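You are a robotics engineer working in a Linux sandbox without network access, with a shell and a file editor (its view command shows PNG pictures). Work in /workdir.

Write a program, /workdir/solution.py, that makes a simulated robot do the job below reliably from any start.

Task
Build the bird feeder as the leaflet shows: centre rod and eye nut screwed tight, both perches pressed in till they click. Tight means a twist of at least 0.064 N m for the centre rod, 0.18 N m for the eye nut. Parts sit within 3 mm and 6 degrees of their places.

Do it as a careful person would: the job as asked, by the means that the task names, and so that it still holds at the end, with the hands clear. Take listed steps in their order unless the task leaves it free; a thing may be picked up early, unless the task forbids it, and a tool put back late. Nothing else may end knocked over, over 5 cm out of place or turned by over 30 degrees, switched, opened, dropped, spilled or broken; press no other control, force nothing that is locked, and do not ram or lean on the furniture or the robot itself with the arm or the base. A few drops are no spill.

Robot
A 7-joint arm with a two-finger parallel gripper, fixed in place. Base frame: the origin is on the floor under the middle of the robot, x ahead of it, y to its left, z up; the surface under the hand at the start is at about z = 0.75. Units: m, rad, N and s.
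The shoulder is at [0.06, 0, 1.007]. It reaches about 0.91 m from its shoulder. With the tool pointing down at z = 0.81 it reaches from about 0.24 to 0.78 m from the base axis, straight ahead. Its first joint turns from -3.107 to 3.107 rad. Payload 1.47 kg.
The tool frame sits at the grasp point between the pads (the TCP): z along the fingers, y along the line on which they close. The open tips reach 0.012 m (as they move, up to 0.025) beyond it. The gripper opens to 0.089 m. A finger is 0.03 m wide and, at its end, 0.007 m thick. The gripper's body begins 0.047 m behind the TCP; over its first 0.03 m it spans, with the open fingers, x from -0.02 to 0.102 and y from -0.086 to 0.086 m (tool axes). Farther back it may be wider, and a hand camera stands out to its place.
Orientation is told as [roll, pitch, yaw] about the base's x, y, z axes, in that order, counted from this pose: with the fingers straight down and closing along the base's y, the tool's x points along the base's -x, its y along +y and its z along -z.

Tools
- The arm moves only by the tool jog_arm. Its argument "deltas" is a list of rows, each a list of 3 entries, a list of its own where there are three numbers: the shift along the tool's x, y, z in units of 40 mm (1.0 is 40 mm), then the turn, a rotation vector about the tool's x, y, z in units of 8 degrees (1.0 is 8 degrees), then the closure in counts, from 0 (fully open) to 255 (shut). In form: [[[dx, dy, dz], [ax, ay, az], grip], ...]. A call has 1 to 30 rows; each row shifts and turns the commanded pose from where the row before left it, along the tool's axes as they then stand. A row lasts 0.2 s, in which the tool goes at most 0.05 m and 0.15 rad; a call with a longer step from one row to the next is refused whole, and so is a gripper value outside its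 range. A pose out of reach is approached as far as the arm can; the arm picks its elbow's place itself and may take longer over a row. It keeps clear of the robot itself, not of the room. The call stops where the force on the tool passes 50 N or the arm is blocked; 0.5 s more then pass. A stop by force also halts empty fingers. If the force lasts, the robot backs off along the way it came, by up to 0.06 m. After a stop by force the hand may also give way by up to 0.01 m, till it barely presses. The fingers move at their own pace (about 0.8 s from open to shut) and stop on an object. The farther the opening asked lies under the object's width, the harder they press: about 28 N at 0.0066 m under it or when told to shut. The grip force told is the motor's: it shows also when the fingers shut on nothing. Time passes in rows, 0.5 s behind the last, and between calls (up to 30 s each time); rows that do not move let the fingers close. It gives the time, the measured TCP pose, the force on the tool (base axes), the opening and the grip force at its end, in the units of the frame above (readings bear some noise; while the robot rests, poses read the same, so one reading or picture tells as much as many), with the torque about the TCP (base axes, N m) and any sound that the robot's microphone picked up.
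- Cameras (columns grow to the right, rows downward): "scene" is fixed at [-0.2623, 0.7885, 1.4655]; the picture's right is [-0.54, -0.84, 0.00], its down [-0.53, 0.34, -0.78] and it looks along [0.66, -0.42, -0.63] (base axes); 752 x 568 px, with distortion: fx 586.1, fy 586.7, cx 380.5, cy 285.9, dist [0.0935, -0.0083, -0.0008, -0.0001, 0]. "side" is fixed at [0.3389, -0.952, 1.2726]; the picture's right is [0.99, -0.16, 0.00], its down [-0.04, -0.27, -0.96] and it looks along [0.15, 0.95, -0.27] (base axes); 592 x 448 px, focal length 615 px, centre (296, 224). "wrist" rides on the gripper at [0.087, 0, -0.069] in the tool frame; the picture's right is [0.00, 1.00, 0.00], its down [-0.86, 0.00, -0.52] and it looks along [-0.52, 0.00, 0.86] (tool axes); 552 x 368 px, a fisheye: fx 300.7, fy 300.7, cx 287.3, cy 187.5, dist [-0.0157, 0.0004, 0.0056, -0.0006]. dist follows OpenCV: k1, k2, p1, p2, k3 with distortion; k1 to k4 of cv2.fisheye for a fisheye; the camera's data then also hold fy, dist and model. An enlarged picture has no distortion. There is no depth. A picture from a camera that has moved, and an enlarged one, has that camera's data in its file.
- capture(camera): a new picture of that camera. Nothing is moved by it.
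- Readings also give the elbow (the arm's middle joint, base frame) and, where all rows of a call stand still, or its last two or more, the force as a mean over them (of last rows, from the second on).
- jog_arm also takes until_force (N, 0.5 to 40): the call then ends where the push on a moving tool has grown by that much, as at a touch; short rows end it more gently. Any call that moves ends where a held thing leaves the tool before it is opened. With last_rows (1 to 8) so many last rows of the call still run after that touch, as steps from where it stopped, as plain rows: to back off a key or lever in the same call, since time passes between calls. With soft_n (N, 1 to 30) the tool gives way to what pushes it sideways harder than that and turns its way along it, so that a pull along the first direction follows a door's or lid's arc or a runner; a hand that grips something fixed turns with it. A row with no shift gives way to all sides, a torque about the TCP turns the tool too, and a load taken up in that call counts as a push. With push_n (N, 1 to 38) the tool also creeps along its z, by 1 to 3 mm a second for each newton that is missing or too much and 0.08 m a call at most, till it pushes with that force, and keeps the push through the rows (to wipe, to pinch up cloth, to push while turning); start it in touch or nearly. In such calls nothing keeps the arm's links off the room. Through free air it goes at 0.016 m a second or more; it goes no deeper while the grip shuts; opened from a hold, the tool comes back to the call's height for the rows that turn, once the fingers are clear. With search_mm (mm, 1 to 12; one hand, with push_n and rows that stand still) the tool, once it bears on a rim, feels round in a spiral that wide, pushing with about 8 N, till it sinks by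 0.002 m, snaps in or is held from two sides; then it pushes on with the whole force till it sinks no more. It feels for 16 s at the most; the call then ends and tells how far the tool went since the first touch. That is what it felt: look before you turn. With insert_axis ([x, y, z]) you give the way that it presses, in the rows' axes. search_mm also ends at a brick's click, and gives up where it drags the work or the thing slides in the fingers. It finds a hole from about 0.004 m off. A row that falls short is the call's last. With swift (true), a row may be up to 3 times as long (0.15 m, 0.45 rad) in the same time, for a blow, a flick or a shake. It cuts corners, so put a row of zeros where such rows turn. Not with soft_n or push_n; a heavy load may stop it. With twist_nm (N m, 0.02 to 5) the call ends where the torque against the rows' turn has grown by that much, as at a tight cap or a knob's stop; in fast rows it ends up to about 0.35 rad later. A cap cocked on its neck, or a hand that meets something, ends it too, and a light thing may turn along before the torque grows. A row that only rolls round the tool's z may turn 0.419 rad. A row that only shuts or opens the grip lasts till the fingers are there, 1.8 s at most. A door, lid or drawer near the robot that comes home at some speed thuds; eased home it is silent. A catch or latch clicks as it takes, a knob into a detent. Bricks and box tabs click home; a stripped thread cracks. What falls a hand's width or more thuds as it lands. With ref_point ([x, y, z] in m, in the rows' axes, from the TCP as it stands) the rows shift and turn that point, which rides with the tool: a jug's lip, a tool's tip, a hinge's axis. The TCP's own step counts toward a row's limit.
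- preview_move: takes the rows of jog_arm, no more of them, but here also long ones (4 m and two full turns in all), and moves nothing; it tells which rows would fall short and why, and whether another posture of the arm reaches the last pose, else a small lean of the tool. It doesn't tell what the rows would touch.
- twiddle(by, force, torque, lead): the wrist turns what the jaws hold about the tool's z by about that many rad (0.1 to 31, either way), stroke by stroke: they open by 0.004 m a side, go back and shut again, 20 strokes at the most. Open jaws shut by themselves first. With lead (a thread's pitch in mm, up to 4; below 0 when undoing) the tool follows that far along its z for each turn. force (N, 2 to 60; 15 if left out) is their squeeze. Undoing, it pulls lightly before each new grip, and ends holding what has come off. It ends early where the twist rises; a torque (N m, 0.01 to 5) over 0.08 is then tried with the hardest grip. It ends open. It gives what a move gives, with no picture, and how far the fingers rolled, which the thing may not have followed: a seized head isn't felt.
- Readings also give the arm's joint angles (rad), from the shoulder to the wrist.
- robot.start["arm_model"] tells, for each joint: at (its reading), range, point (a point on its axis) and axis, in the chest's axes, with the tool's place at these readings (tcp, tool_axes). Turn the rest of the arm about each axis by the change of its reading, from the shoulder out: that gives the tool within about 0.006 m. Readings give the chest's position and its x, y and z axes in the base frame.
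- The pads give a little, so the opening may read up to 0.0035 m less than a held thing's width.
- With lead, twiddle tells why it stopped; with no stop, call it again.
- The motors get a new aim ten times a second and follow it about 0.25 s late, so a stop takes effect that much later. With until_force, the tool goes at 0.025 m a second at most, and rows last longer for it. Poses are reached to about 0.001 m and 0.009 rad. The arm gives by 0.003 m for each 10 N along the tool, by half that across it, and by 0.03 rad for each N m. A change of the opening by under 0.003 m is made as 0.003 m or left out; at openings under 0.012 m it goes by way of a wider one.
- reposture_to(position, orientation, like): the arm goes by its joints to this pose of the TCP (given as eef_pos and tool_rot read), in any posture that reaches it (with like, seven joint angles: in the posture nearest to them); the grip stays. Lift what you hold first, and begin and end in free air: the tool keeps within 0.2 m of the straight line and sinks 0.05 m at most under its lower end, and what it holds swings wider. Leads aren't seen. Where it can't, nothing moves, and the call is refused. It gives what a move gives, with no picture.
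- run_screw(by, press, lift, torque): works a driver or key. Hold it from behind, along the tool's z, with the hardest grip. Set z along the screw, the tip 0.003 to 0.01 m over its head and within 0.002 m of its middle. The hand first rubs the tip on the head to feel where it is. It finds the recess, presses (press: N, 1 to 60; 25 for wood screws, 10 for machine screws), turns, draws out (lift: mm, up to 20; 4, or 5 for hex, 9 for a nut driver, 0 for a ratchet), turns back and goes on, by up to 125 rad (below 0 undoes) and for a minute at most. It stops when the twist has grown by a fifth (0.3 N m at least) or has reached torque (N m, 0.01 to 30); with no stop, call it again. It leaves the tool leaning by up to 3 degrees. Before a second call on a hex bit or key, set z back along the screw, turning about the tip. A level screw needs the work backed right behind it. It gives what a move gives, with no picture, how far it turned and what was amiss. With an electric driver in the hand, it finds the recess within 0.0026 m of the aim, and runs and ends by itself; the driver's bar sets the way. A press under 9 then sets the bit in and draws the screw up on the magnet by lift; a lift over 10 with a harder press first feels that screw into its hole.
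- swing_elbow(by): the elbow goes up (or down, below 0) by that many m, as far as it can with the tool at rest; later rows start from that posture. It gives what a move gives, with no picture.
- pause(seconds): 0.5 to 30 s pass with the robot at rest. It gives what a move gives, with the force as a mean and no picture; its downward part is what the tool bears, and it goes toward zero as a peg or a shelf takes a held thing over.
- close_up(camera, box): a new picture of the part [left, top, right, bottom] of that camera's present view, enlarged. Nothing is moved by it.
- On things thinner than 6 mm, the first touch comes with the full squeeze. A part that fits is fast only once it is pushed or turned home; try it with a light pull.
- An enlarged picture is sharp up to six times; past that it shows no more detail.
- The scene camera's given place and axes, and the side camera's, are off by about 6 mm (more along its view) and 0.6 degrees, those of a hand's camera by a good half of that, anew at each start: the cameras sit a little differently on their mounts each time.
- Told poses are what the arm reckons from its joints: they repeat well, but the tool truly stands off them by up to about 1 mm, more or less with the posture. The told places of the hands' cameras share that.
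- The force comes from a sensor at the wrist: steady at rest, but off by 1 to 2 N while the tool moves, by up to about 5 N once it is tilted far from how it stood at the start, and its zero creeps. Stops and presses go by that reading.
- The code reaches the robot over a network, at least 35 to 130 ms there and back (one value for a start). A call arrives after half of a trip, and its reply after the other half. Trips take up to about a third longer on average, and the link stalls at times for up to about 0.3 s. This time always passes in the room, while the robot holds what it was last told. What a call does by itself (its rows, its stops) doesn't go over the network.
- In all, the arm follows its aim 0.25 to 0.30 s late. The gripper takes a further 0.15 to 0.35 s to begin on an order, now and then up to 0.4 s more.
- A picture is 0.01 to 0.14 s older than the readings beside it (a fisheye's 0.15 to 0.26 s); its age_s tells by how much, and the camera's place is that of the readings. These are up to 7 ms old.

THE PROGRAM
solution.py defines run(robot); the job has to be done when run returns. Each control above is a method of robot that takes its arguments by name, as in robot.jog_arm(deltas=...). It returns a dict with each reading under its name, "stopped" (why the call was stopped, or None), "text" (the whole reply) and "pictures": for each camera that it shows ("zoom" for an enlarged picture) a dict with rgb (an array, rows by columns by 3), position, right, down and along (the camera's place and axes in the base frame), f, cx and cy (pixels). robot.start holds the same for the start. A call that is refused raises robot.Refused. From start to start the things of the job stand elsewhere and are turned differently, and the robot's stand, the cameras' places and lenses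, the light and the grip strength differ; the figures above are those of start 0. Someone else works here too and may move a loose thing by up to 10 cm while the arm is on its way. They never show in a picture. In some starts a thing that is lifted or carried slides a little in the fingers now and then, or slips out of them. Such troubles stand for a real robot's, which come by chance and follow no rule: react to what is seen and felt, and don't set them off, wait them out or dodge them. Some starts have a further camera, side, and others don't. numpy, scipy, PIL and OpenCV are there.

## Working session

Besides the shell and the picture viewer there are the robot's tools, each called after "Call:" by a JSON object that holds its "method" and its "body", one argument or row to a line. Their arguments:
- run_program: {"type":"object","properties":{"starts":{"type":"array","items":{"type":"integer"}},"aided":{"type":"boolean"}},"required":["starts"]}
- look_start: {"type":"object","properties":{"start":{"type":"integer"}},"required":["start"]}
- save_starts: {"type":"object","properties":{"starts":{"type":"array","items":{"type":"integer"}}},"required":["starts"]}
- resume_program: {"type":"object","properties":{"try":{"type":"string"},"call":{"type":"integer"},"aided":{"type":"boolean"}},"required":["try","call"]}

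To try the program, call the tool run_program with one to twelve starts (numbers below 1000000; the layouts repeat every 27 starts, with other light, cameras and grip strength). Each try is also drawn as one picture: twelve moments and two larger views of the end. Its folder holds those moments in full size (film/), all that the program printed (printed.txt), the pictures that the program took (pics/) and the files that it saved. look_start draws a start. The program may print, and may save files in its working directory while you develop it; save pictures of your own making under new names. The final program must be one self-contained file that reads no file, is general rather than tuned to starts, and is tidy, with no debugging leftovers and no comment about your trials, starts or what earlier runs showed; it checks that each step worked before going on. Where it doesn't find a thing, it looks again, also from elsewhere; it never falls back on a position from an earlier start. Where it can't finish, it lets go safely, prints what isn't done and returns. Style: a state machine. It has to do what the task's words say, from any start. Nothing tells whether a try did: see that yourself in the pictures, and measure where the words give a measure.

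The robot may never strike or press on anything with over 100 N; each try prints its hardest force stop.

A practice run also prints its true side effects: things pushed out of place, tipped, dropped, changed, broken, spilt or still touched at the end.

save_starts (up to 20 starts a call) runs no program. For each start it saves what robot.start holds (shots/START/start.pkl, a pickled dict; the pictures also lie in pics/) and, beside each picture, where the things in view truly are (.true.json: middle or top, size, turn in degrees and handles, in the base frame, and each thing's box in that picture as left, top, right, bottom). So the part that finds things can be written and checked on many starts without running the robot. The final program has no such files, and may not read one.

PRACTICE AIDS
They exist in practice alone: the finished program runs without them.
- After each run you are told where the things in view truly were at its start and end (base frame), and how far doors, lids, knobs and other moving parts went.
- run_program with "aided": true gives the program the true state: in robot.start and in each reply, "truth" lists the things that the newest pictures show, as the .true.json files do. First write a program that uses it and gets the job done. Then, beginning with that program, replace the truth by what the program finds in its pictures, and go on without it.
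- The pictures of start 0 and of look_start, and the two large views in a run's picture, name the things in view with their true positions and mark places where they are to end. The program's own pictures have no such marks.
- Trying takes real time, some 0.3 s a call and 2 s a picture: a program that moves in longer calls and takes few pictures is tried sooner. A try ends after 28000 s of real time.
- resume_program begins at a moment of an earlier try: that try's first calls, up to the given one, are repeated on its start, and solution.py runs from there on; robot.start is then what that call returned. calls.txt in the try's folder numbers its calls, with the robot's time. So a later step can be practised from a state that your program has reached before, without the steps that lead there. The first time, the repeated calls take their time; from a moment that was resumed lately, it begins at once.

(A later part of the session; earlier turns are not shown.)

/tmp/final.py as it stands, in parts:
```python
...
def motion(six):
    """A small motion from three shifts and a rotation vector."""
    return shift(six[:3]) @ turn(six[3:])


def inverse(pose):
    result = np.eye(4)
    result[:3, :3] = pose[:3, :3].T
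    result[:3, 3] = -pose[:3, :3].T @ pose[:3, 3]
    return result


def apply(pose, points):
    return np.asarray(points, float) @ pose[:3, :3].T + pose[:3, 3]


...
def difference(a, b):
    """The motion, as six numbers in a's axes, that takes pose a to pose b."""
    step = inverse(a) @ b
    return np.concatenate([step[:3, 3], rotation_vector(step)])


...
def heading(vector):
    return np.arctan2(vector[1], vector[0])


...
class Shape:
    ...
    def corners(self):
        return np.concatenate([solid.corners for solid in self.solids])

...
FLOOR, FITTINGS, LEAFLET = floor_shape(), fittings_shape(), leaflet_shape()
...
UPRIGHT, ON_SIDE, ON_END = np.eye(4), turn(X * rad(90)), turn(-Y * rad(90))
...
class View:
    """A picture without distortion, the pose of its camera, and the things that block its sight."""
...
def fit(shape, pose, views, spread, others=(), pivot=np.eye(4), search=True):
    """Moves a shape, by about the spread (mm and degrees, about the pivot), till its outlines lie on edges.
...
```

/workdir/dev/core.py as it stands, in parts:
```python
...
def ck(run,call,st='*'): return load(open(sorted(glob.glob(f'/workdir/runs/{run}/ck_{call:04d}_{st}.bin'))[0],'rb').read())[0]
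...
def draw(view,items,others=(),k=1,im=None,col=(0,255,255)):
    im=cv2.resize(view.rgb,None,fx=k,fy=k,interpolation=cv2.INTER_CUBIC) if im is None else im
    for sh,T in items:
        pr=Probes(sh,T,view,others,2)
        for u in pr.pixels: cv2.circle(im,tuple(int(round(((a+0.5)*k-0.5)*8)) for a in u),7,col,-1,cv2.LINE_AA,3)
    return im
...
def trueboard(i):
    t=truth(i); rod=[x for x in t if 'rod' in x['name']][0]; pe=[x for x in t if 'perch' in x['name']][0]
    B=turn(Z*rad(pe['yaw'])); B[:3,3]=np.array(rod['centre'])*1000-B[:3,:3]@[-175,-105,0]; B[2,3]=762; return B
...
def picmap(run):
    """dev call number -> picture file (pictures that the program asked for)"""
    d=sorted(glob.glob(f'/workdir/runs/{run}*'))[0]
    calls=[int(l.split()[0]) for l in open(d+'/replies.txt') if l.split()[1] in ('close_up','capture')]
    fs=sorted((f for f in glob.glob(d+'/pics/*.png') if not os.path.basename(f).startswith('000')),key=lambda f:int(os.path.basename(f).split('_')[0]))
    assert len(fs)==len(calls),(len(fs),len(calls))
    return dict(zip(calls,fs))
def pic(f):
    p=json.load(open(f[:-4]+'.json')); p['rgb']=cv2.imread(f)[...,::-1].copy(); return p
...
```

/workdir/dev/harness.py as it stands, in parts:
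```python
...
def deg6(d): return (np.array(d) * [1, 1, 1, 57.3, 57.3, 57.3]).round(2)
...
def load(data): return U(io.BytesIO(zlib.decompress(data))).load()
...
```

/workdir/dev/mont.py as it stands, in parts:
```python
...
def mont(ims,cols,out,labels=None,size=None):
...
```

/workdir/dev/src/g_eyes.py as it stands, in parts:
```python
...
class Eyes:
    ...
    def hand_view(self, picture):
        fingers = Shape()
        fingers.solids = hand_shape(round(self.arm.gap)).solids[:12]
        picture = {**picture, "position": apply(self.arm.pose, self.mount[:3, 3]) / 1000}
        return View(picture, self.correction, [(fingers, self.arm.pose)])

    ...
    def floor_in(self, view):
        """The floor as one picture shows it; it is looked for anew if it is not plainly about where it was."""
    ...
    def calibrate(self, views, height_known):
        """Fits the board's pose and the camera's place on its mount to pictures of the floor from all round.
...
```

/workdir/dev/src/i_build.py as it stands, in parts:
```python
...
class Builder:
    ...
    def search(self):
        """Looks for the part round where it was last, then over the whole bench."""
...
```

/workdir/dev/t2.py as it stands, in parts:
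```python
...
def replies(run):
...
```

```bash
cd /workdir/dev; cat harness.py | head -70; cat > t3.py <<'E'
from core import *
run='048_start8122'
b=ck(run,15,'touch_floor'); b2=ck(run,22,'survey'); pm=picmap(run)
print(deg6(difference(UPRIGHT,b.eyes.correction)), b.bench.board[:3,3], np.degrees(heading(b.bench.board[:3,0])))
print(deg6(difference(UPRIGHT,b2.eyes.correction)), b2.bench.board[:3,3], np.degrees(heading(b2.bench.board[:3,0])))
print(trueboard(8122)[:3,3], np.degrees(heading(trueboard(8122)[:3,0])))
ims=[]
for c in (3,6,9,12,15):
    p=pic(pm[c]); print(c,{k:p[k] for k in p if k!='rgb'})
    v=View(p,b2.eyes.correction)
    s=fit(FLOOR,b2.bench.board,[v],(8,8,10,1,1,1.5)); print('   ',s.share,deg6(difference(b2.bench.board,s.pose)))
    ims.append(draw(v,[(FLOOR,b2.bench.board)]))
cv2.imwrite('/tmp/a.jpg',mont(ims,3)[...,::-1])
E
cat mont.py; python3 t3.py
```

```text
# ---------------- development harness ----------------
import base64, io, pickle, zlib, os, traceback
np.set_printoptions(suppress=True, linewidth=200, precision=2)
DEV = {"calls": 0, "n": 0, "robot": None, "log": None, "b": None}
def deg6(d): return (np.array(d) * [1, 1, 1, 57.3, 57.3, 57.3]).round(2)
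def trace(*a):
    f = lambda x: f"{x:.2f}" if isinstance(x, (float, np.floating)) else x
    if DEV["log"] is None: DEV["log"] = open("trace.txt", "w")
    print("   ", *map(f, a), file=DEV["log"], flush=True)
def show(views, shape, pose, others=()):
    for v in views:
        im = v.rgb.copy()
        for u in Probes(shape, pose, v, others, 2).pixels: cv2.circle(im, tuple(int(round(a * 8)) for a in u), 7, (0, 255, 255), -1, cv2.LINE_AA, 3)
        DEV["n"] += 1; cv2.imwrite(f"show_{DEV['calls']:04d}_{DEV['n']:03d}.jpg", im[..., ::-1])
ALWAYS = False
def true_at(b, pose):
    """true middle of the part less the believed one, in board axes, counted from the true floor"""
    if "truth" not in DEV: return ""
    c = apply(pose, b.part.shape.centre)
    word = {"first gable wall": "gable", "second gable wall": "gable", "first trough board": "trough", "second trough board": "trough"}.get(b.part.name, b.part.name.split()[-1])
    ts = [t for t in DEV["truth"] if word in t["name"]]; fl = [t for t in DEV["truth"] if "floor" in t["name"]]
    if not ts or not fl: return "no truth"
    t = min(ts, key=lambda t: np.linalg.norm(np.array(t["centre"]) * 1000 - c))
    off = np.array(fl[0]["centre"]) * 1000 - apply(b.bench.board, (0, 0, 16))
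    return f"TRUE {((np.array(t['centre']) * 1000 - off - c) @ b.bench.board[:3, :3]).round(1)} tilt {t.get('tilt')}/{np.degrees(angle_between(pose[:3, 2], Z)):.0f}"
class Proxy:
    def __init__(s, robot): s._r = robot; s.start = robot.start; s.Refused = robot.Refused
    def __getattr__(s, name):
        def call(**k):
            DEV["calls"] += 1
            r = getattr(s._r, name)(**k)
            if "truth" in r and "pictures" in r and r["pictures"]: DEV["truth"] = r["truth"] + [t for t in DEV.get("truth", []) if not any(u["name"] == t["name"] for u in r["truth"])]
            with open("replies.txt", "a") as f: print(DEV["calls"], name, {a: b for a, b in k.items() if a != "deltas"}, len(k.get("deltas", [])), r["text"][:1500].replace("\n", " | "), file=f)
            return r
        return call
def _named():
    g = globals(); d = {}
    for n, v in list(g.items()):
        if isinstance(v, (Kind, Shape)): d[n] = v
        if isinstance(v, Kind): d[n + ".shape"] = v.shape
    d["robot"] = DEV["robot"]; return d
class P(pickle.Pickler):
    def persistent_id(s, o):
        if isinstance(o, type) and o.__name__ in globals() and globals()[o.__name__] is o: return "class:" + o.__name__
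        return s.ids.get(id(o))
class U(pickle.Unpickler):
    def persistent_load(s, k): return globals()[k[6:]] if k.startswith("class:") else _named()[k]
View.__getstate__ = lambda s: {k: v for k, v in s.__dict__.items() if k not in ("smooth", "tones")}
def _set(s, d):
    s.__dict__.update(d); s.smooth = cv2.GaussianBlur(s.rgb.astype(np.float32), (0, 0), 0.8); s.tones = np.log(s.smooth + 25)
View.__setstate__ = _set
def dump(o):
    f = io.BytesIO(); p = P(f); p.ids = {id(v): k for k, v in _named().items()}; p.dump(o); return zlib.compress(f.getvalue(), 1)
Builder.pushes = 0; Bench.drift = np.eye(4); Part.sway = 3.0; Part.visited = []
def load(data): return U(io.BytesIO(zlib.decompress(data))).load()
def on_state(b, state):
    name = state.__name__; part = b.part.name if b.part else ""
    trace(f"[{DEV['calls']}] t={b.arm.reply['clock']:.0f} {name} {part}")
    b.truth = DEV.get("truth")
    open(f"ck_{DEV['calls']:04d}_{name}.bin", "wb").write(dump((b, name, DEV["calls"])))
    if STOP and eval(STOP): raise SystemExit
def run(robot):
    DEV["robot"] = Proxy(robot)
    if RESUME:
        b, name, DEV["calls"] = load(base64.b64decode(RESUME)); state = getattr(b, START or name)
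        for part, fresh in zip(b.bench.parts, kit()): part.rim, part.release = fresh.rim, fresh.release
        if "patch" in globals(): patch(b)
    else:
        b = Builder(DEV["robot"]); state = b.find_board
    try:
import sys, pickle, numpy as np
from PIL import Image, ImageDraw
def mont(ims,cols,out,labels=None,size=None):
    ims=[Image.fromarray(i) if isinstance(i,np.ndarray) else i for i in ims]
    if size: ims=[i.resize((size,int(size*i.height/i.width)),Image.LANCZOS) for i in ims]
    w=max(i.width for i in ims); h=max(i.height for i in ims)
    W=Image.new('RGB',(w*cols,h*((len(ims)+cols-1)//cols)))
    for j,i in enumerate(ims):
        W.paste(i,((j%cols)*w,(j//cols)*h))
        if labels: ImageDraw.Draw(W).text(((j%cols)*w+3,(j//cols)*h+3),str(labels[j]),fill=(255,0,255))
    W.save(out)
if __name__=='__main__':
    L=pickle.load(open(sys.argv[1],'rb')); idx=[int(x) for x in sys.argv[3].split(',')]
    mont([L[i-1]['pic']['rgb'] for i in idx],int(sys.argv[2]),'/tmp/a.png',idx,int(sys.argv[4]) if len(sys.argv)>4 else None)
[-0.88  3.63  7.38 -0.07  0.6  -0.46] [402.62 316.52 762.89] -44.31818311902028
[-2.06  3.08  8.61 -0.08  0.82 -1.01] [402.64 316.58 761.58] -43.739634028391656
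[402.99 318.5  762.  ] -45.0
3 {'position': [0.2322, 0.3202, 1.0598], 'right': [0.0322, 0.9994, -0.0044], 'down': [0.8556, -0.0253, 0.5171], 'along': [0.5167, -0.0204, -0.8559], 'f': 445.9, 'cx': 265.1, 'cy': 331.8, 'age_s': 0.215}
    0.9459920766940151 [ 0.43  0.26  0.08 -0.13 -0.02  0.01]
6 {'position': [0.3824, 0.3684, 1.1022], 'right': [0.9499, 0.3126, -0.0013], 'down': [0.3081, -0.9354, 0.1734], 'along': [0.053, -0.1651, -0.9849], 'f': 469.6, 'cx': 283.3, 'cy': 295.2, 'age_s': 0.208}
    0.9225046377881145 [-1.58 -1.13 -0.62 -0.02 -0.18  0.05]
9 {'position': [0.5096, 0.4017, 1.076], 'right': [0.6175, -0.7866, -0.0005], 'down': [-0.7133, -0.5602, 0.4211], 'along': [-0.3315, -0.2597, -0.907], 'f': 540.2, 'cx': 298.1, 'cy': 300.9, 'age_s': 0.219}
    0.939099957771837 [-2.43 -0.48 -0.3  -0.06  0.02 -0.  ]
12 {'position': [0.5885, 0.2002, 1.0225], 'right': [-0.5285, -0.8489, 0.0016], 'down': [-0.6296, 0.3933, 0.67], 'along': [-0.5695, 0.353, -0.7423], 'f': 560.3, 'cx': 229.8, 'cy': 344.7, 'age_s': 0.209}
    0.9414148421185685 [-3.24  0.69  0.12  0.28  0.06 -0.02]
15 {'position': [0.3845, 0.232, 1.0956], 'right': [-0.9776, 0.2102, 0.0001], 'down': [0.2029, 0.9439, 0.2609], 'along': [0.0548, 0.2551, -0.9654], 'f': 453.1, 'cx': 273.0, 'cy': 304.0, 'age_s': 0.206}
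    0.9539969868108683 [-0.51  1.55 -0.19 -0.12  0.27 -0.03]Traceback (most recent call last):
  File "/workdir/dev/t3.py", line 13, in <module>
    cv2.imwrite('/tmp/a.jpg',mont(ims,3)[...,::-1])
                             ~~~~^^^^^^^
TypeError: mont() missing 1 required positional argument: 'out'
```

```bash
cd /workdir/dev; cat src/c_vision.py
```

```text
# ----------------------------------------------------------------------------------------------
# Fitting shapes to pictures
# ----------------------------------------------------------------------------------------------
class View:
    """A picture without distortion, the pose of its camera, and the things that block its sight."""

    def __init__(self, picture, correction=np.eye(4), blockers=()):
        self.rgb, self.focal, self.centre = picture["rgb"], picture["f"], np.array([picture["cx"], picture["cy"]])
        if "dist" in picture:
            self.straighten(picture)
        self.told = frame(np.array(picture["position"]) * 1000, picture["down"], picture["along"])
        self.pose = self.told @ correction
        self.blockers = list(blockers)
        self.size = np.array(self.rgb.shape[1::-1])
        self.smooth = cv2.GaussianBlur(self.rgb.astype(np.float32), (0, 0), 0.8)
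        self.tones = np.log(self.smooth + 25)

    def straighten(self, picture):
        fisheye = picture.get("model") == "fisheye"
        size = np.array(self.rgb.shape[1::-1])
        lens = np.array([[self.focal, 0, self.centre[0]], [0, picture["fy"], self.centre[1]], [0, 0, 1]])
        if fisheye:
            self.centre, rest = self.focal * np.tan(np.array([self.centre, size - self.centre]) / self.focal)
            size = (self.centre + rest).astype(int)
        flat = np.array([[self.focal, 0, self.centre[0]], [0, self.focal, self.centre[1]], [0, 0, 1]])
        maps = (cv2.fisheye if fisheye else cv2).initUndistortRectifyMap(
            lens, np.array(picture["dist"], float), np.eye(3), flat, size.tolist(), cv2.CV_32FC1)
        self.rgb = cv2.remap(self.rgb, *maps, cv2.INTER_LINEAR, borderMode=cv2.BORDER_REPLICATE)

    @property
    def eye(self):
        return self.pose[:3, 3]

    def project(self, points):
        local = apply(inverse(self.pose), points)
        return local[..., :2] / np.maximum(local[..., 2:], 1.0) * self.focal + self.centre

    def shows(self, pixels, margin=0):
        return ((pixels >= margin) & (pixels <= self.size - 1 - margin)).all(-1)

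    def colours(self, points):
        """The colours that the picture has at these points; nan where it does not show them."""
        pixels = self.project(points)
        columns, rows = np.moveaxis(np.clip(pixels.round(), 0, self.size - 1).astype(int), -1, 0)
        return np.where(self.shows(pixels)[..., None], self.smooth[rows, columns], np.nan)

    def rays(self, pixels):
        flat = (np.asarray(pixels, float) - self.centre) / self.focal
        return np.concatenate([flat, np.ones_like(flat[..., :1])], -1) @ self.pose[:3, :3].T

    def on_level(self, pixels, height):
        """Where the rays through these pixels meet a level plane."""
        rays = self.rays(pixels)
        return self.eye + rays * ((height - self.eye[2]) / np.minimum(rays[..., 2:], -1e-3))

    def sees(self, points, others):
        return first_hit([*self.blockers, *others], self.eye, points, 0.3) == 1

    def silhouette(self, shape, pose):
        mask = np.zeros(self.rgb.shape[:2], np.uint8)
        place = inverse(self.pose) @ pose
        for solid in shape.solids:
            corners = apply(place, solid.corners)
            corners = corners[corners[:, 2] > 8]
            if len(corners) > 2:
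                pixels = np.clip(corners[:, :2] / corners[:, 2:] * self.focal + self.centre, -8000, 8000)
                cv2.fillConvexPoly(mask, cv2.convexHull((4 * pixels).round().astype(np.int32)), 1, shift=2)
        return mask

    def tint(self, colour):
        """How much each pixel has of a colour, from 0 to 1."""
        red, green, blue = np.moveaxis(np.log(self.smooth + 6), -1, 0)
        warm, yellow = red - green, green - blue
        margins = {"wood": [warm + yellow - 0.55, 2 * (warm - 0.14), 0.6 * warm + 0.45 - yellow],
                   "gold": [yellow - 0.6 * warm - 0.45, warm + 0.12],
                   "green": [yellow - warm - 0.55, -warm - 0.2],
                   "blue": [2 * (0.15 - yellow), -2 * warm],
                   "grey": [3 * (0.1 - np.abs(warm)), 3 * (0.12 - np.abs(yellow))]}[colour]
        return np.clip(0.5 + np.min(margins, axis=0) / 0.2, 0, 1)

    def reduced(self, focal):
        """The same view with no longer a focal length than this."""
        scale = min(1.0, focal / self.focal)
        rgb = cv2.resize(self.rgb, None, fx=scale, fy=scale, interpolation=cv2.INTER_AREA)
        cx, cy = (self.centre + 0.5) * scale - 0.5
        return View({"rgb": rgb, "f": self.focal * scale, "cx": cx, "cy": cy, "position": self.eye / 1000,
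                     "down": self.pose[:3, 1], "along": self.pose[:3, 2]}, blockers=self.blockers)


Sighting = collections.namedtuple("Sighting", "pose share length")


def support(sighting):
    """By how much of its outline a sighting has found more edges than chance would give."""
    return (sighting.share - 0.35) * sighting.length


def nudged(pose, six, pivot):
    """A pose after a small motion that is told in the axes of a pivot, which rides with it."""
    return pose @ pivot @ motion(six) @ inverse(pivot)


class Probes:
    """Short scans across the visible outlines of a shape, and the edges that they meet."""

    SPACING = 7.0
    FAINT = 0.018

    def __init__(self, shape, pose, view, others, span, pivot=np.eye(4)):
        self.span = span
        eye = apply(inverse(pose), view.eye)
        lines = shape.outline(eye)
        ends = view.project(apply(pose, lines))
        index, share = along_lines(np.linalg.norm(ends[:, 1] - ends[:, 0], axis=1) / self.SPACING)
        points = lines[index, 0] * (1 - share) + lines[index, 1] * share
        pixels = view.project(apply(pose, points))
        keep = view.shows(pixels, 3)
        if keep.any():
            keep[keep] = (shape.entry(eye, points[keep], -0.25) == 1) & view.sees(apply(pose, points[keep]), others)
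        self.points, self.pixels, index = points[keep], pixels[keep], index[keep]
        along = ends[index, 1] - ends[index, 0]
        length = np.linalg.norm(along, axis=1, keepdims=True) + 1e-9
        self.worth = np.minimum(length[:, 0] / self.SPACING, 1.0)
        along /= length
        self.across = along[:, ::-1] * (1, -1)
        self.slopes = np.zeros((len(index), 6))
        for k, step in enumerate(np.diag([0.01] * 3 + [1e-4] * 3)):
            moved = view.project(apply(nudged(pose, step, pivot), self.points))
            self.slopes[:, k] = ((moved - self.pixels) * self.across).sum(1) / step[k]
        self.strength = self.scan(view, along) if len(index) else np.zeros((0, 2 * span + 1))

    def scan(self, view, along):
        steps = np.arange(-self.span - 1, self.span + 2)[None, :, None]
        profile = 0
        for side in (-2.5, 0, 2.5):
            where = ((self.pixels + side * along)[:, None] + steps * self.across[:, None]).astype(np.float32)
            profile += cv2.remap(view.tones, where, None, cv2.INTER_LINEAR, borderMode=cv2.BORDER_REPLICATE) / 3
        change = (profile[:, 2:] - profile[:, :-2]) / 2
        grey = change.mean(2, keepdims=True)
        return np.sqrt(grey[..., 0] ** 2 + 4 * ((change - grey) ** 2).mean(2))

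    def peaks(self):
        """For each scan, how much of an edge each pixel is, from 0 to 1."""
        strength = np.pad(self.strength, ((0, 0), (1, 1)), mode="edge")
        top = (self.strength > strength[:, :-2]) & (self.strength >= strength[:, 2:])
        return top * self.strength ** 2 / (self.strength ** 2 + self.FAINT ** 2) * self.worth[:, None]

    def nearest(self, width):
        """The offset of the edge that each scan meets near its middle, and its weight."""
        peaks = self.peaks()
        steps = np.arange(-self.span, self.span + 1)
        best = np.clip((peaks * self.strength ** 0.5 * np.exp(-0.5 * (steps / width) ** 2)).argmax(1),
                       1, 2 * self.span - 1)
        rows = np.arange(len(best))
        low, mid, high = (self.strength[rows, best + k] for k in (-1, 0, 1))
        fine = np.clip(0.5 * (low - high) / np.minimum(low - 2 * mid + high, -1e-9), -0.5, 0.5)
        return steps[best] + fine, peaks[rows, best]


def search_edges(probes, spread, tries=2500):
    """The motion within the spread that puts the most scans on an edge."""
    span = probes[0].span
    peaks = np.concatenate([probe.peaks() for probe in probes])
    slopes = np.concatenate([probe.slopes for probe in probes])
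    thin = len(peaks) // 500 + 1
    peaks, slopes = np.pad(peaks[::thin], ((0, 0), (1, 1))), slopes[::thin]
    rows = np.arange(len(peaks))
    chance = np.random.default_rng(0)
    moves, scale, blur = np.zeros((1, 6)), 0.5, max(span / 9, 1.2)
    while True:
        blurred = gaussian_filter1d(peaks, blur, axis=1, mode="constant") * blur * 2.5
        blurred = np.tanh(1.3 * blurred)
        blurred[:, [0, -1]] = 0
        fresh = moves[chance.integers(len(moves), size=tries)] + chance.normal(size=(tries, 6)) * spread * scale
        moves = np.concatenate([moves, np.clip(fresh, -1.3 * spread, 1.3 * spread)])
        columns = np.clip(np.rint(moves @ slopes.T).astype(int) + span + 1, 0, 2 * span + 2)
        score = blurred[rows, columns].mean(1) - 0.008 * ((moves / (spread + 1e-9)) ** 2).sum(1)
        moves = moves[np.argsort(-score)[:20]]
        scale, blur, tries = scale * 0.4, max(blur * 0.6, 1.2), 800
        if scale < 0.02:
            return moves[0]


def fit(shape, pose, views, spread, others=(), pivot=np.eye(4), search=True):
    """Moves a shape, by about the spread (mm and degrees, about the pivot), till its outlines lie on edges.

    Returns the pose, the share of the visible outline that found an edge, and the length of that outline.
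    """
    spread = np.concatenate([spread[:3], rad(spread[3:])])
    start = pose
    if not views:
        return Sighting(pose, 0.0, 0.0)
    if search:
        probes = [Probes(shape, pose, view, others, 2, pivot) for view in views]
        sway = np.concatenate([np.linalg.norm(probe.slopes * spread, axis=1) for probe in probes])
        if len(sway) < 10:
            return Sighting(pose, 0.0, 0.0)
        span = int(np.clip(np.percentile(sway, 90) * 1.1, 5, 110))
        probes = [Probes(shape, pose, view, others, span, pivot) for view in views]
        pose = nudged(pose, search_edges(probes, spread), pivot)
    stiffness = 1 / (spread + 1e-6) ** 2
    for width in (3.0, 2.0, 1.5, 1.2, 1.2):
        probes = [Probes(shape, pose, view, others, 6, pivot) for view in views]
        if sum(len(probe.points) for probe in probes) < 10:
            return Sighting(pose, 0.0, 0.0)
        offsets, weights = np.concatenate([probe.nearest(width) for probe in probes], axis=1)
        slopes = np.concatenate([probe.slopes for probe in probes])
        step = settle(slopes, offsets, weights, 0.6 * width, stiffness, difference(start @ pivot, pose @ pivot))
        pose = nudged(pose, step, pivot)
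    found = weights * np.exp(-0.5 * ((offsets - slopes @ step) / 1.5) ** 2)
    length = sum(probe.worth.sum() for probe in probes)
    return Sighting(pose, found.sum() / length, length)


def settle(slopes, offsets, weights, width, stiffness, strayed):
    """The step that best explains the offsets, heedless of outliers and drawn back to where it began."""
    step = np.zeros(len(stiffness))
    for _ in range(4):
        trust = weights / (1 + ((offsets - slopes @ step) / width) ** 2) ** 2
        step = np.linalg.solve(slopes.T * trust @ slopes + np.diag(stiffness),
                               slopes.T * trust @ offsets - stiffness * strayed)
    return step
```

```bash
cd /workdir/dev; cat > t3.py <<'E'
from core import *
run='048_start8122'
b=ck(run,15,'touch_floor'); b2=ck(run,22,'survey'); pm=picmap(run)
views=[View(pic(pm[c])) for c in (3,6,9,12,15)]
views=b.views
b0=ck(run,0,'calibrate')
print(b0.bench.board[:3,3],np.degrees(heading(b0.bench.board[:3,0])))
start=b.bench.board
marks = FLOOR.corners[FLOOR.corners[:, 2] > 1]
sights=[(view, b.eyes.floor_in(view)) for view in views]
for v,s in sights: print(s.share, deg6(difference(start,s.pose)))
sights = [(view, apply(inverse(view.pose) @ seen.pose, marks)) for view, seen in sights]
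spread = np.array([30, 30, 30, 0.002, 0.002, 0.1, 4, 4, 8, 0.008, 0.008, 0.008])
def solve(ss,loss):
    def misses(guess,ss=ss):
        errors = []
        for view, found in ss:
            expected = apply(inverse(view.told @ motion(guess[6:])) @ start @ motion(guess[:6]), marks)
            errors.append((expected[:, :2] * found[:, 2:] / expected[:, 2:] - found[:, :2]).ravel() / 0.3)
        return np.concatenate([*errors, guess / spread])
    x=least_squares(misses, np.zeros(12), x_scale=spread, loss=loss).x
    B=start@motion(x[:6])
    print(loss,B[:3,3],np.degrees(heading(B[:3,0])).round(2),deg6(x[6:]),[round(float(np.abs(misses(x,[s])[:-12]).mean()*.3),2) for s in sights])
solve(sights,'linear')
for k in range(5): solve(sights[:k]+sights[k+1:],'linear')
E
python3 t3.py; grep -E "^(1|2|3|4|5|6|13|14) " ../runs/048_start8122/replies.txt | cut -c1-420
```

```text
[402.21 313.9  759.28] -44.51956272114799
0.9459437079326257 [-0.14  0.02  0.17 -0.11  0.05  0.  ]
0.922633619511617 [-0.14 -0.24 -0.28 -0.16 -0.11  0.05]
0.939124181158979 [ 0.06  0.17 -0.04 -0.09 -0.   -0.02]
0.9414587902531765 [-0.04 -0.17  0.02  0.05  0.01 -0.  ]
0.95394951168286 [ 0.51  0.34  0.04 -0.13  0.2  -0.04]
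linear [402.7  316.5  763.02] -44.34 [-0.57  3.58  7.27 -0.09  0.56 -0.44] [0.16, 0.19, 0.1, 0.2, 0.28]
linear [402.77 316.38 763.41] -44.43 [-0.18  3.8   6.83 -0.07  0.51 -0.36] [0.34, 0.15, 0.12, 0.21, 0.21]
linear [402.79 316.52 763.23] -44.62 [ 0.15  3.56  7.15 -0.11  0.42 -0.21] [0.15, 0.35, 0.07, 0.2, 0.26]
linear [402.65 316.49 762.95] -44.35 [-0.62  3.38  7.33 -0.11  0.57 -0.42] [0.17, 0.14, 0.17, 0.17, 0.29]
linear [402.79 316.57 762.48] -44.36 [-0.22  3.46  7.79 -0.08  0.52 -0.43] [0.16, 0.19, 0.11, 0.42, 0.17]
linear [402.54 316.52 762.9 ] -44.44 [-0.67  3.68  7.34 -0.07  0.55 -0.32] [0.1, 0.19, 0.14, 0.06, 0.45]
1 jog_arm {} 4 clock: 2.3 | eef_pos: [0.3193, 0.3153, 0.9894] | tool_rot: [-0.003, 0.0, -0.035] | wrist_force: [0.0, 0.2, -0.1] | moment: [-0.03, 0.0, -0.01] | finger_gap: 0.0888 | grip_force: 0.0 | joint angles: [0.878, -0.216, 0.005, 2.206, -0.002, 1.155, -2.224] | elbow: [0.0521, -0.0091, 1.304] | joints allow a turn about the tool's z of: [5.411, -0.873] | chest position: [-0.0001, -0.0, 1.0069] | chest axes: [[1
2 jog_arm {} 1 clock: 3.1 | eef_pos: [0.3194, 0.316, 0.9897] | tool_rot: [-0.005, 0.0, -0.033] | wrist_force: [0.3, 0.1, 0.0] | mean force: [0.3, 0.12, 0.05] | moment: [-0.02, 0.05, 0.0] | finger_gap: 0.0888 | grip_force: 0.0 | joint angles: [0.878, -0.215, 0.005, 2.201, -0.002, 1.157, -2.224] | elbow: [0.0531, -0.008, 1.3041] | joints allow a turn about the tool's z of: [5.411, -0.873] | chest position: [-0.0001, -0
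3 close_up {'camera': 'wrist', 'box': [143, 22, 441, 301]} 0 1.48 times; it has an f, cx and cy of its own
4 jog_arm {} 15 clock: 6.9 | eef_pos: [0.4004, 0.3141, 1.0054] | tool_rot: [-0.002, 0.37, -1.257] | wrist_force: [0.2, -0.1, -0.2] | moment: [0.02, 0.03, 0.03] | finger_gap: 0.0888 | grip_force: 0.2 | joint angles: [0.703, -0.126, -0.108, 2.124, 0.391, 1.072, -1.466] | elbow: [0.075, 0.0049, 1.304] | joints allow a turn about the tool's z of: [4.538, -1.571] | chest position: [-0.0001, -0.0, 1.0069] | chest axes: [[1
5 jog_arm {} 1 clock: 7.8 | eef_pos: [0.4003, 0.3143, 1.0054] | tool_rot: [-0.002, 0.37, -1.255] | wrist_force: [0.3, 0.1, 0.0] | mean force: [0.19, 0.05, -0.03] | moment: [-0.02, 0.03, 0.03] | finger_gap: 0.0888 | grip_force: 0.1 | joint angles: [0.703, -0.126, -0.108, 2.124, 0.391, 1.073, -1.468] | elbow: [0.075, 0.0049, 1.304] | joints allow a turn about the tool's z of: [4.538, -1.571] | chest position: [-0.0001,
6 close_up {'camera': 'wrist', 'box': [145, 32, 423, 326]} 0 1.56 times; it has an f, cx and cy of its own
13 jog_arm {} 15 clock: 21.3 | eef_pos: [0.3989, 0.2935, 1.004] | tool_rot: [0.0, 0.279, 1.358] | wrist_force: [0.2, -0.1, 0.0] | moment: [0.02, 0.03, -0.02] | finger_gap: 0.0888 | grip_force: 0.1 | joint angles: [0.885, 0.099, -0.096, 1.791, -0.141, 1.489, 2.601] | elbow: [0.1151, 0.06, 1.293] | joints allow a turn about the tool's z of: [0.349, -5.585] | chest position: [-0.0001, -0.0, 1.0069] | chest axes: [[1.0, 
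14 jog_arm {} 1 clock: 22.1 | eef_pos: [0.3991, 0.2935, 1.0042] | tool_rot: [0.0, 0.279, 1.358] | wrist_force: [0.2, -0.1, 0.1] | mean force: [0.23, -0.13, -0.06] | moment: [0.03, 0.03, -0.01] | finger_gap: 0.0888 | grip_force: 0.1 | joint angles: [0.885, 0.099, -0.096, 1.791, -0.14, 1.489, 2.599] | elbow: [0.1151, 0.06, 1.293] | joints allow a turn about the tool's z of: [0.349, -5.585] | chest position: [-0.0001, -
```

```bash
cd /workdir/dev; cat > t3.py <<'E'
from core import *
run='048_start8122'
b=ck(run,15,'touch_floor'); b2=ck(run,22,'survey'); pm=picmap(run)
print(deg6(difference(UPRIGHT,b.eyes.mount)))
for v,c in zip(b2.views,(3,6,9,12,15)):
    w=View(pic(pm[c]))
    s=fit(FLOOR,b2.bench.board,[v],(8,8,10,1,1,1.5))
    print(deg6(difference(v.told,w.told)),s.share,deg6(difference(b2.bench.board,s.pose)))
import json
print(json.load(open(f'/workdir/runs/{run}/pics/000_wrist.json')))
E
python3 t3.py; ls ../runs/048_start8122/pics | head -5
```

```text
[ 87.7    1.14 -70.21 -24.41 -24.35  87.49]
[-0.17  0.3   0.3   0.    0.    0.  ] 0.9459770786578025 [ 0.    0.11  0.18 -0.13 -0.02  0.01]
[-1.5  -0.66  0.26  0.    0.    0.  ] 0.9225139072485095 [-0.34 -0.1  -0.26 -0.02 -0.18  0.05]
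[-2.44  0.67  0.59  0.    0.    0.  ] 0.9391627277389886 [ 0.11  0.03 -0.05 -0.06  0.02 -0.  ]
[-1.57  1.87  1.66  0.    0.    0.  ] 0.9414003994175527 [-0.48 -0.33  0.1   0.28  0.06 -0.02]
[0.14 1.66 0.7  0.   0.   0.  ] 0.9539256638780391 [ 0.54  0.11  0.05 -0.12  0.27 -0.03]
{'position': [0.2648, 0.3862, 1.0791], 'right': [0.0002, 1.0, -0.0038], 'down': [0.8561, 0.0018, 0.5168], 'along': [0.5168, -0.0034, -0.8561], 'f': 300.7, 'cx': 287.3, 'cy': 187.5, 'fy': 300.7, 'dist': [-0.0157, 0.0004, 0.0056, -0.0006], 'model': 'fisheye', 'age_s': 0.207}
000_scene.json
000_scene.png
000_side.json
000_side.png
000_wrist.json
```

Call:
{"method": "save_starts", "body": {
  "starts": [8122]
}}

```text
shots/8122: start.pkl, pics/000_scene.true.json, pics/000_wrist.true.json, pics/000_side.true.json
```

```bash
cd /workdir/dev; python3 - <<'E'
import json,pickle,numpy as np
for x in json.load(open('/workdir/shots/8122/pics/000_scene.true.json'))['things']: print(x['name'],x['centre'],x.get('yaw'))
s=pickle.load(open('/workdir/shots/8122/start.pkl','rb'))
print({k:v for k,v in s.items() if k not in('pictures','arm_model','text')})
E
grep -E "^(1[6-9]|2[0-2]) " ../runs/048_start8122/replies.txt | cut -c1-330
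```

```text
seed wedge [0.032, 0.452, 0.78] 132.0
gable wall [0.159, 0.548, 0.82] -45.0
clear pane [0.253, 0.585, 0.796] -45.0
trough board [0.52, 0.011, 0.78] -45.0
seed cup [0.576, 0.366, 0.778] -121.0
gable wall [0.216, 0.491, 0.82] 135.0
clear pane [0.281, 0.614, 0.796] -45.0
trough board [0.548, 0.039, 0.78] -45.0
seed cup [0.503, -0.07, 0.766] -44.0
feeder roof [0.721, 0.214, 0.79] 43.0
centre rod [0.205, 0.368, 0.835] -45.0
perch [0.59, 0.067, 0.775] -45.0
perch [0.616, 0.093, 0.775] -45.0
eye nut [0.126, 0.335, 0.761] -169.0
feeder floor [0.403, 0.318, 0.778] -45.0
feeder project board [0.4, 0.315, 0.764] -45.0
{'stopped': None, 'clock': 0.0, 'eef_pos': [0.3525, 0.3846, 1.0089], 'tool_rot': [-0.004, 0.0, -0.002], 'wrist_force': [0.0, 0.0, 0.0], 'moment': [0.0, 0.0, 0.0], 'finger_gap': 0.0888, 'grip_force': 0.0, 'joint angles': [0.904, 0.024, 0.017, 1.892, -0.003, 1.23, -2.217], 'elbow': [0.096, 0.047, 1.2991], 'chest position': [-0.0001, -0.0, 1.0069], 'chest axes': [[1.0, 0.0, 0.0], [0.0, 1.0, 0.0], [0.0, 0.0, 1.0]]}
16 jog_arm {} 1 clock: 24.8 | eef_pos: [0.3991, 0.2935, 1.0041] | tool_rot: [0.0, 0.279, 1.358] | wrist_force: [0.3, 0.1, -0.1] | mean force: [0.23, -0.12, -0.05] | moment: [-0.01, 0.03, -0.02] | finger_gap: 0.0 | grip_force: 20.6 | joint angles: [0.885, 0.099, -0.096, 1.791, -0.14, 1.489, 2.599] | elbow: [0.1151, 0.06, 1.293] |
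17 jog_arm {} 8 clock: 27.1 | eef_pos: [0.4334, 0.217, 0.8868] | tool_rot: [0.0, 0.0, 0.796] | wrist_force: [0.0, 0.3, -0.1] | moment: [-0.05, 0.0, 0.0] | finger_gap: 0.0 | grip_force: 21.1 | joint angles: [0.735, -0.017, -0.208, 2.307, -0.003, 0.852, 2.876] | elbow: [0.1012, 0.0231, 1.301] | joints allow a turn about the tool's
18 jog_arm {} 2 clock: 28.1 | eef_pos: [0.4333, 0.2169, 0.8251] | tool_rot: [0.001, 0.002, 0.796] | wrist_force: [0.2, 0.0, 0.2] | moment: [0.0, 0.04, 0.0] | finger_gap: 0.0 | grip_force: 20.7 | joint angles: [0.724, 0.106, -0.197, 2.368, 0.035, 0.67, 2.845] | elbow: [0.1292, 0.047, 1.2931] | joints allow a turn about the tool's
19 jog_arm {} 2 clock: 29.2 | eef_pos: [0.4332, 0.217, 0.8248] | tool_rot: [0.0, 0.0, 0.796] | wrist_force: [-0.2, 0.1, 0.1] | mean force: [-0.05, 0.09, 0.0] | moment: [-0.01, -0.03, 0.0] | finger_gap: 0.0 | grip_force: 21.0 | joint angles: [0.724, 0.108, -0.197, 2.368, 0.035, 0.668, 2.845] | elbow: [0.1292, 0.047, 1.2931] | joi
20 jog_arm {'until_force': 2} 29 clock: 33.5 | eef_pos: [0.4335, 0.2172, 0.804] | tool_rot: [0.0, 0.0, 0.796] | wrist_force: [0.3, -0.3, 0.2] | moment: [0.04, 0.05, 0.0] | finger_gap: 0.0 | grip_force: 20.9 | joint angles: [0.822, 0.164, -0.293, 2.379, 0.084, 0.609, 2.81] | elbow: [0.1369, 0.0609, 1.288] | joints allow a turn ab
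21 jog_arm {} 5 clock: 35.2 | eef_pos: [0.4337, 0.2169, 0.8341] | tool_rot: [0.0, 0.0, 0.796] | wrist_force: [0.5, -0.5, 0.0] | moment: [0.08, 0.08, 0.01] | finger_gap: 0.0 | grip_force: 20.4 | joint angles: [0.826, 0.089, -0.3, 2.361, 0.042, 0.695, 2.84] | elbow: [0.1231, 0.0451, 1.2941] | joints allow a turn about the tool's z
22 jog_arm {} 1 clock: 37.3 | eef_pos: [0.4336, 0.2169, 0.8337] | tool_rot: [0.0, 0.0, 0.796] | wrist_force: [0.2, -0.4, 0.0] | mean force: [0.31, -0.34, -0.2] | moment: [0.06, 0.04, 0.0] | finger_gap: 0.0888 | grip_force: 0.1 | joint angles: [0.826, 0.091, -0.3, 2.361, 0.042, 0.695, 2.84] | elbow: [0.1231, 0.046, 1.2941] | join
```

```bash
cd /workdir/dev; cat > t3.py <<'E'
from core import *
out=[]
for d in sorted(glob.glob('/workdir/runs/0[34]*')):
    fs=sorted(glob.glob(d+'/ck_*_survey.bin'))
    if not fs: continue
    try: b=load(open(fs[-1],'rb').read())[0]
    except Exception as e: continue
    s=int(d.split('start')[1]); T=trueboard(s)
    h=np.degrees(heading(b.bench.board[:3,0])-heading(T[:3,0])); h=(h+90)%180-90
    c=deg6(difference(UPRIGHT,b.eyes.correction))
    out.append((h,c[5])); print(os.path.basename(d),round(h,2),c[5],(b.bench.board-T)[:3,3].round(1),end=' | ')
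o=np.array(out); print(); print(o.std(0),np.corrcoef(o.T)[0,1], (o.sum(1)).std())
E
python3 t3.py
```

```text
030_start1080 -0.01 -0.6 [-0.3 -0.2 -0.1] | 030_start1081 0.06 0.13 [0.5 0.2 0.7] | 030_start1094 -0.27 0.27 [-0.2 -0.4  0. ] | 030_start1097 -0.44 0.07 [0.1 0.1 0.1] | 030_start1098 -0.2 -0.03 [-0.6  1.5 -0.1] | 030_start1099 0.17 -0.02 [ 0.1 -0.4  0.3] | 030_start1100 -0.21 0.16 [ 0.  -0.2  0.2] | 030_start1104 -0.19 0.05 [0.5 0.6 0.3] | 032_start2702 -0.14 0.09 [ 1.  -0.  -0.1] | 032_start2704 -0.29 0.25 [-0.2  1.  -0.3] | 032_start2706 -0.04 -0.1 [-0.1 -0.4  0.5] | 032_start2709 -0.01 0.12 [-0.6  0.2  0.4] | 032_start2715 -0.18 0.14 [-0.8 -0.  -0.9] | 032_start2722 -2.09 2.14 [ 8.2 -7.9  0.1] | 032_start2723 -0.11 0.01 [-0.7 -0.5 -0.3] | 032_start2725 0.12 0.01 [-0.8  0.1  0.2] | 033_start2700 -0.16 -0.4 [ 0.2 -0.4 -0.3] | 033_start2701 0.02 -0.04 [ 0.1 -0.3 -0.2] | 033_start2707 -0.09 0.12 [-0.1  0.8 -0.1] | 033_start2708 -0.08 0.11 [-0.4 -0.1  0.2] | 033_start2710 -0.19 0.16 [-0.2 -0.5  0.2] | 033_start2711 0.3 -0.58 [ 0.6 -0.3  0.3] | 033_start2712 -0.04 0.13 [-0.1  0.1  0.2] | 033_start2722 0.32 -0.06 [-0.2 -0.2  0.2] | 034_start2711 0.5 -0.77 [ 0.7 -0.2  0.3] | 034_start2713 0.38 -0.51 [-0.1  0.3  0.2] | 034_start2714 0.06 0.12 [ 0.1 -0.9  0.5] | 034_start2717 -0.19 0.15 [ 0.5 -0.5 -0.3] | 034_start2718 -0.14 0.01 [-0.3 -0.4  0.2] | 034_start2719 -0.11 -0.01 [ 0.  -1.2 -0.1] | 034_start2720 -0.37 -0.08 [ 0.2  0.2 -0.1] | 034_start2722 0.25 0.01 [-0.1 -0.2  0.1] | 041_start2724 0.2 -0.05 [ 1.5 -0.3  0.5] | 041_start5400 -0.12 -0.33 [-0.1  1.1  0.4] | 041_start5401 -0.04 0.02 [0.4 0.2 0.3] | 041_start5402 0.04 -0.15 [ 0.6  1.  -0.2] | 041_start5403 0.11 0.23 [ 0.2 -0.7 -0.5] | 041_start5404 0.3 -0.21 [0.1 0.2 0.5] | 041_start5419 0.0 -0.09 [ 0.5 -0.4 -0.3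] | 041_start5420 -0.16 0.03 [-0.1  0.4  0.2] | 042_start5405 0.34 -0.48 [0.4 0.4 0.5] | 042_start5406 0.25 0.03 [-0.3 -1.1  0.1] | 042_start5407 -0.08 0.22 [ 0.1 -0.2 -0.1] | 042_start5408 -0.18 0.19 [0.1 0.4 0.1] | 042_start5409 0.27 -0.18 [ 0.6 -0.5  0.1] | 042_start5410 -0.01 -0.08 [-0.2  0.   0.3] | 042_start5411 -0.22 -0.04 [0.1 0.5 0.7] | 042_start5412 0.27 -0.13 [-0.2 -0.9 -1. ] | 045_start5416 -0.09 0.04 [0.  1.1 0.5] | 045_start5417 -0.0 0.33 [ 0.3  0.2 -0. ] | 045_start5422 -0.19 -0.09 [ 0.2 -0.5  0.1] | 048_start5423 -0.12 0.47 [-0.8 -0.8 -0.1] | 048_start5424 0.48 -0.42 [0.3 0.5 0.4] | 048_start5425 -0.12 -0.12 [0.1 0.1 0.3] | 048_start5426 -0.23 0.25 [0.9 0.2 0.9] | 048_start8116 -0.19 -0.04 [-0.3 -1.  -0.7] | 048_start8117 0.23 -0.15 [0.2 0.4 0.9] | 048_start8118 -0.15 -0.22 [0.1 0.4 0.6] | 048_start8122 1.26 -1.01 [-0.3 -1.9 -0.4] | 
[0.38 0.39] -0.8434806984111516 0.21521078890792492
```

```bash
cd /workdir/dev; cat > t3.py <<'E'
from core import *
import re
from multiprocessing import Pool
def trace(*a): pass
import core; core.trace=trace
def one(d):
    fs=sorted(glob.glob(d+'/ck_*_survey.bin'))
    if not fs: return
    try:
        b=load(open(fs[-1],'rb').read())[0]; run=os.path.basename(d); pm=picmap(run)
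    except Exception as e: return
    c0=int(fs[-1].split('ck_')[1][:4]); s=int(d.split('start')[1]); T=trueboard(s)
    def err(): return round((np.degrees(heading(b.bench.board[:3,0])-heading(T[:3,0]))+90)%180-90,2)
    e0=err(); cs=[c for c in pm if c>c0][:4]; more=[]
    for c in cs:
        line=[l for l in open(d+'/replies.txt') if int(l.split()[0])<=c and 'eef_pos' in l][-1]
        g=lambda k:eval(re.search(k+r': (\[.*?\]|[^|]*)',line)[1])
        b.arm.reply={k:g(k) for k in('eef_pos','tool_rot','elbow','finger_gap')}
        v=b.eyes.hand_view(pic(pm[c]))
        if np.linalg.norm((v.eye-b.bench.board[:3,3])[:2])<200: more.append(v)
    try: miss=b.eyes.calibrate(b.views+more,True)
    except Exception as e: return
    return run,e0,err(),len(more),round(miss,2),deg6(difference(UPRIGHT,b.eyes.correction))[5]
with Pool(4) as p: R=[r for r in p.map(one,sorted(glob.glob('/workdir/runs/0[34]*'))) if r]
for r in R: print(*r,end=' | ')
o=np.array([r[1:3] for r in R if abs(r[1])<2]); print(o.std(0),np.abs(o).max(0))
E
nproc; time python3 t3.py
```

```text
2
030_start1080 -0.01 -0.05 2 0.07 -0.56 | 030_start1081 0.06 -0.01 2 0.09 0.2 | 030_start1094 -0.27 0.04 2 0.12 -0.02 | 030_start1097 -0.44 0.05 2 0.12 -0.37 | 030_start1098 -0.2 0.1 2 0.11 -0.31 | 030_start1099 0.17 0.09 2 0.11 0.06 | 030_start1100 -0.21 0.05 2 0.1 -0.11 | 030_start1104 -0.19 0.08 2 0.07 -0.21 | 032_start2702 -0.14 -0.0 2 0.1 -0.03 | 032_start2704 -0.29 0.05 2 0.14 -0.03 | 032_start2706 -0.04 -0.02 2 0.1 -0.1 | 032_start2709 -0.01 0.03 2 0.09 0.1 | 032_start2715 -0.18 0.13 2 0.14 -0.16 | 032_start2722 -2.09 -0.06 2 0.09 0.3 | 032_start2723 -0.11 -0.01 2 0.1 -0.07 | 032_start2725 0.12 0.08 2 0.08 0.04 | 033_start2700 -0.16 -0.09 2 0.1 -0.48 | 033_start2701 0.02 -0.01 2 0.12 -0.0 | 033_start2707 -0.09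 0.04 2 0.13 -0.01 | 033_start2708 -0.08 -0.03 2 0.09 0.08 | 033_start2710 -0.19 -0.02 2 0.09 0.01 | 033_start2711 0.3 -0.05 2 0.12 -0.25 | 033_start2712 -0.04 0.12 2 0.08 -0.02 | 033_start2722 0.32 0.02 2 0.11 0.22 | 034_start2711 0.5 -0.05 2 0.15 -0.24 | 034_start2713 0.38 -0.1 2 0.1 -0.08 | 034_start2714 0.06 -0.01 2 0.09 0.19 | 034_start2717 -0.19 -0.03 2 0.11 -0.01 | 034_start2718 -0.14 -0.1 2 0.09 -0.02 | 034_start2719 -0.11 -0.07 2 0.12 -0.04 | 034_start2720 -0.37 0.05 2 0.09 -0.48 | 034_start2722 0.25 0.0 2 0.1 0.24 | 041_start2724 0.2 -0.08 2 0.14 0.23 | 041_start5400 -0.12 0.05 2 0.09 -0.5 | 041_start5401 -0.04 -0.01 2 0.07 -0.01 | 041_start5402 0.04 0.04 2 0.11 -0.12 | 041_start5403 0.11 -0.03 2 0.08 0.35 | 041_start5404 0.3 0.12 2 0.08 -0.05 | 041_start5419 0.0 0.06 2 0.12 -0.13 | 041_start5420 -0.16 0.0 2 0.1 -0.13 | 042_start5405 0.34 -0.05 2 0.13 -0.13 | 042_start5406 0.25 0.02 2 0.08 0.25 | 042_start5407 -0.08 -0.03 2 0.08 0.18 | 042_start5408 -0.18 0.08 2 0.1 -0.07 | 042_start5409 0.27 0.06 2 0.1 0.03 | 042_start5410 -0.01 0.01 2 0.12 -0.08 | 042_start5411 -0.22 0.03 2 0.08 -0.28 | 042_start5412 0.27 -0.07 2 0.12 0.2 | 045_start5416 -0.09 0.08 2 0.12 -0.13 | 045_start5417 -0.0 0.05 2 0.08 0.29 | 045_start5422 -0.19 -0.04 2 0.07 -0.23 | 048_start5423 -0.12 -0.09 2 0.11 0.43 | 048_start5424 0.48 0.06 2 0.12 -0.01 | 048_start5425 -0.12 -0.07 2 0.08 -0.15 | 048_start5426 -0.23 -0.1 2 0.07 0.14 | 048_start8116 -0.19 -0.03 2 0.12 -0.19 | 048_start8117 0.23 0.11 2 0.13 -0.04 | 048_start8118 -0.15 0.0 2 0.14 -0.39 | 048_start8122 1.26 -0.16 2 0.15 0.31 | [0.27 0.06] [1.26 0.16]
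real	0m21.670s
user	0m40.711s
sys	0m1.477s
```

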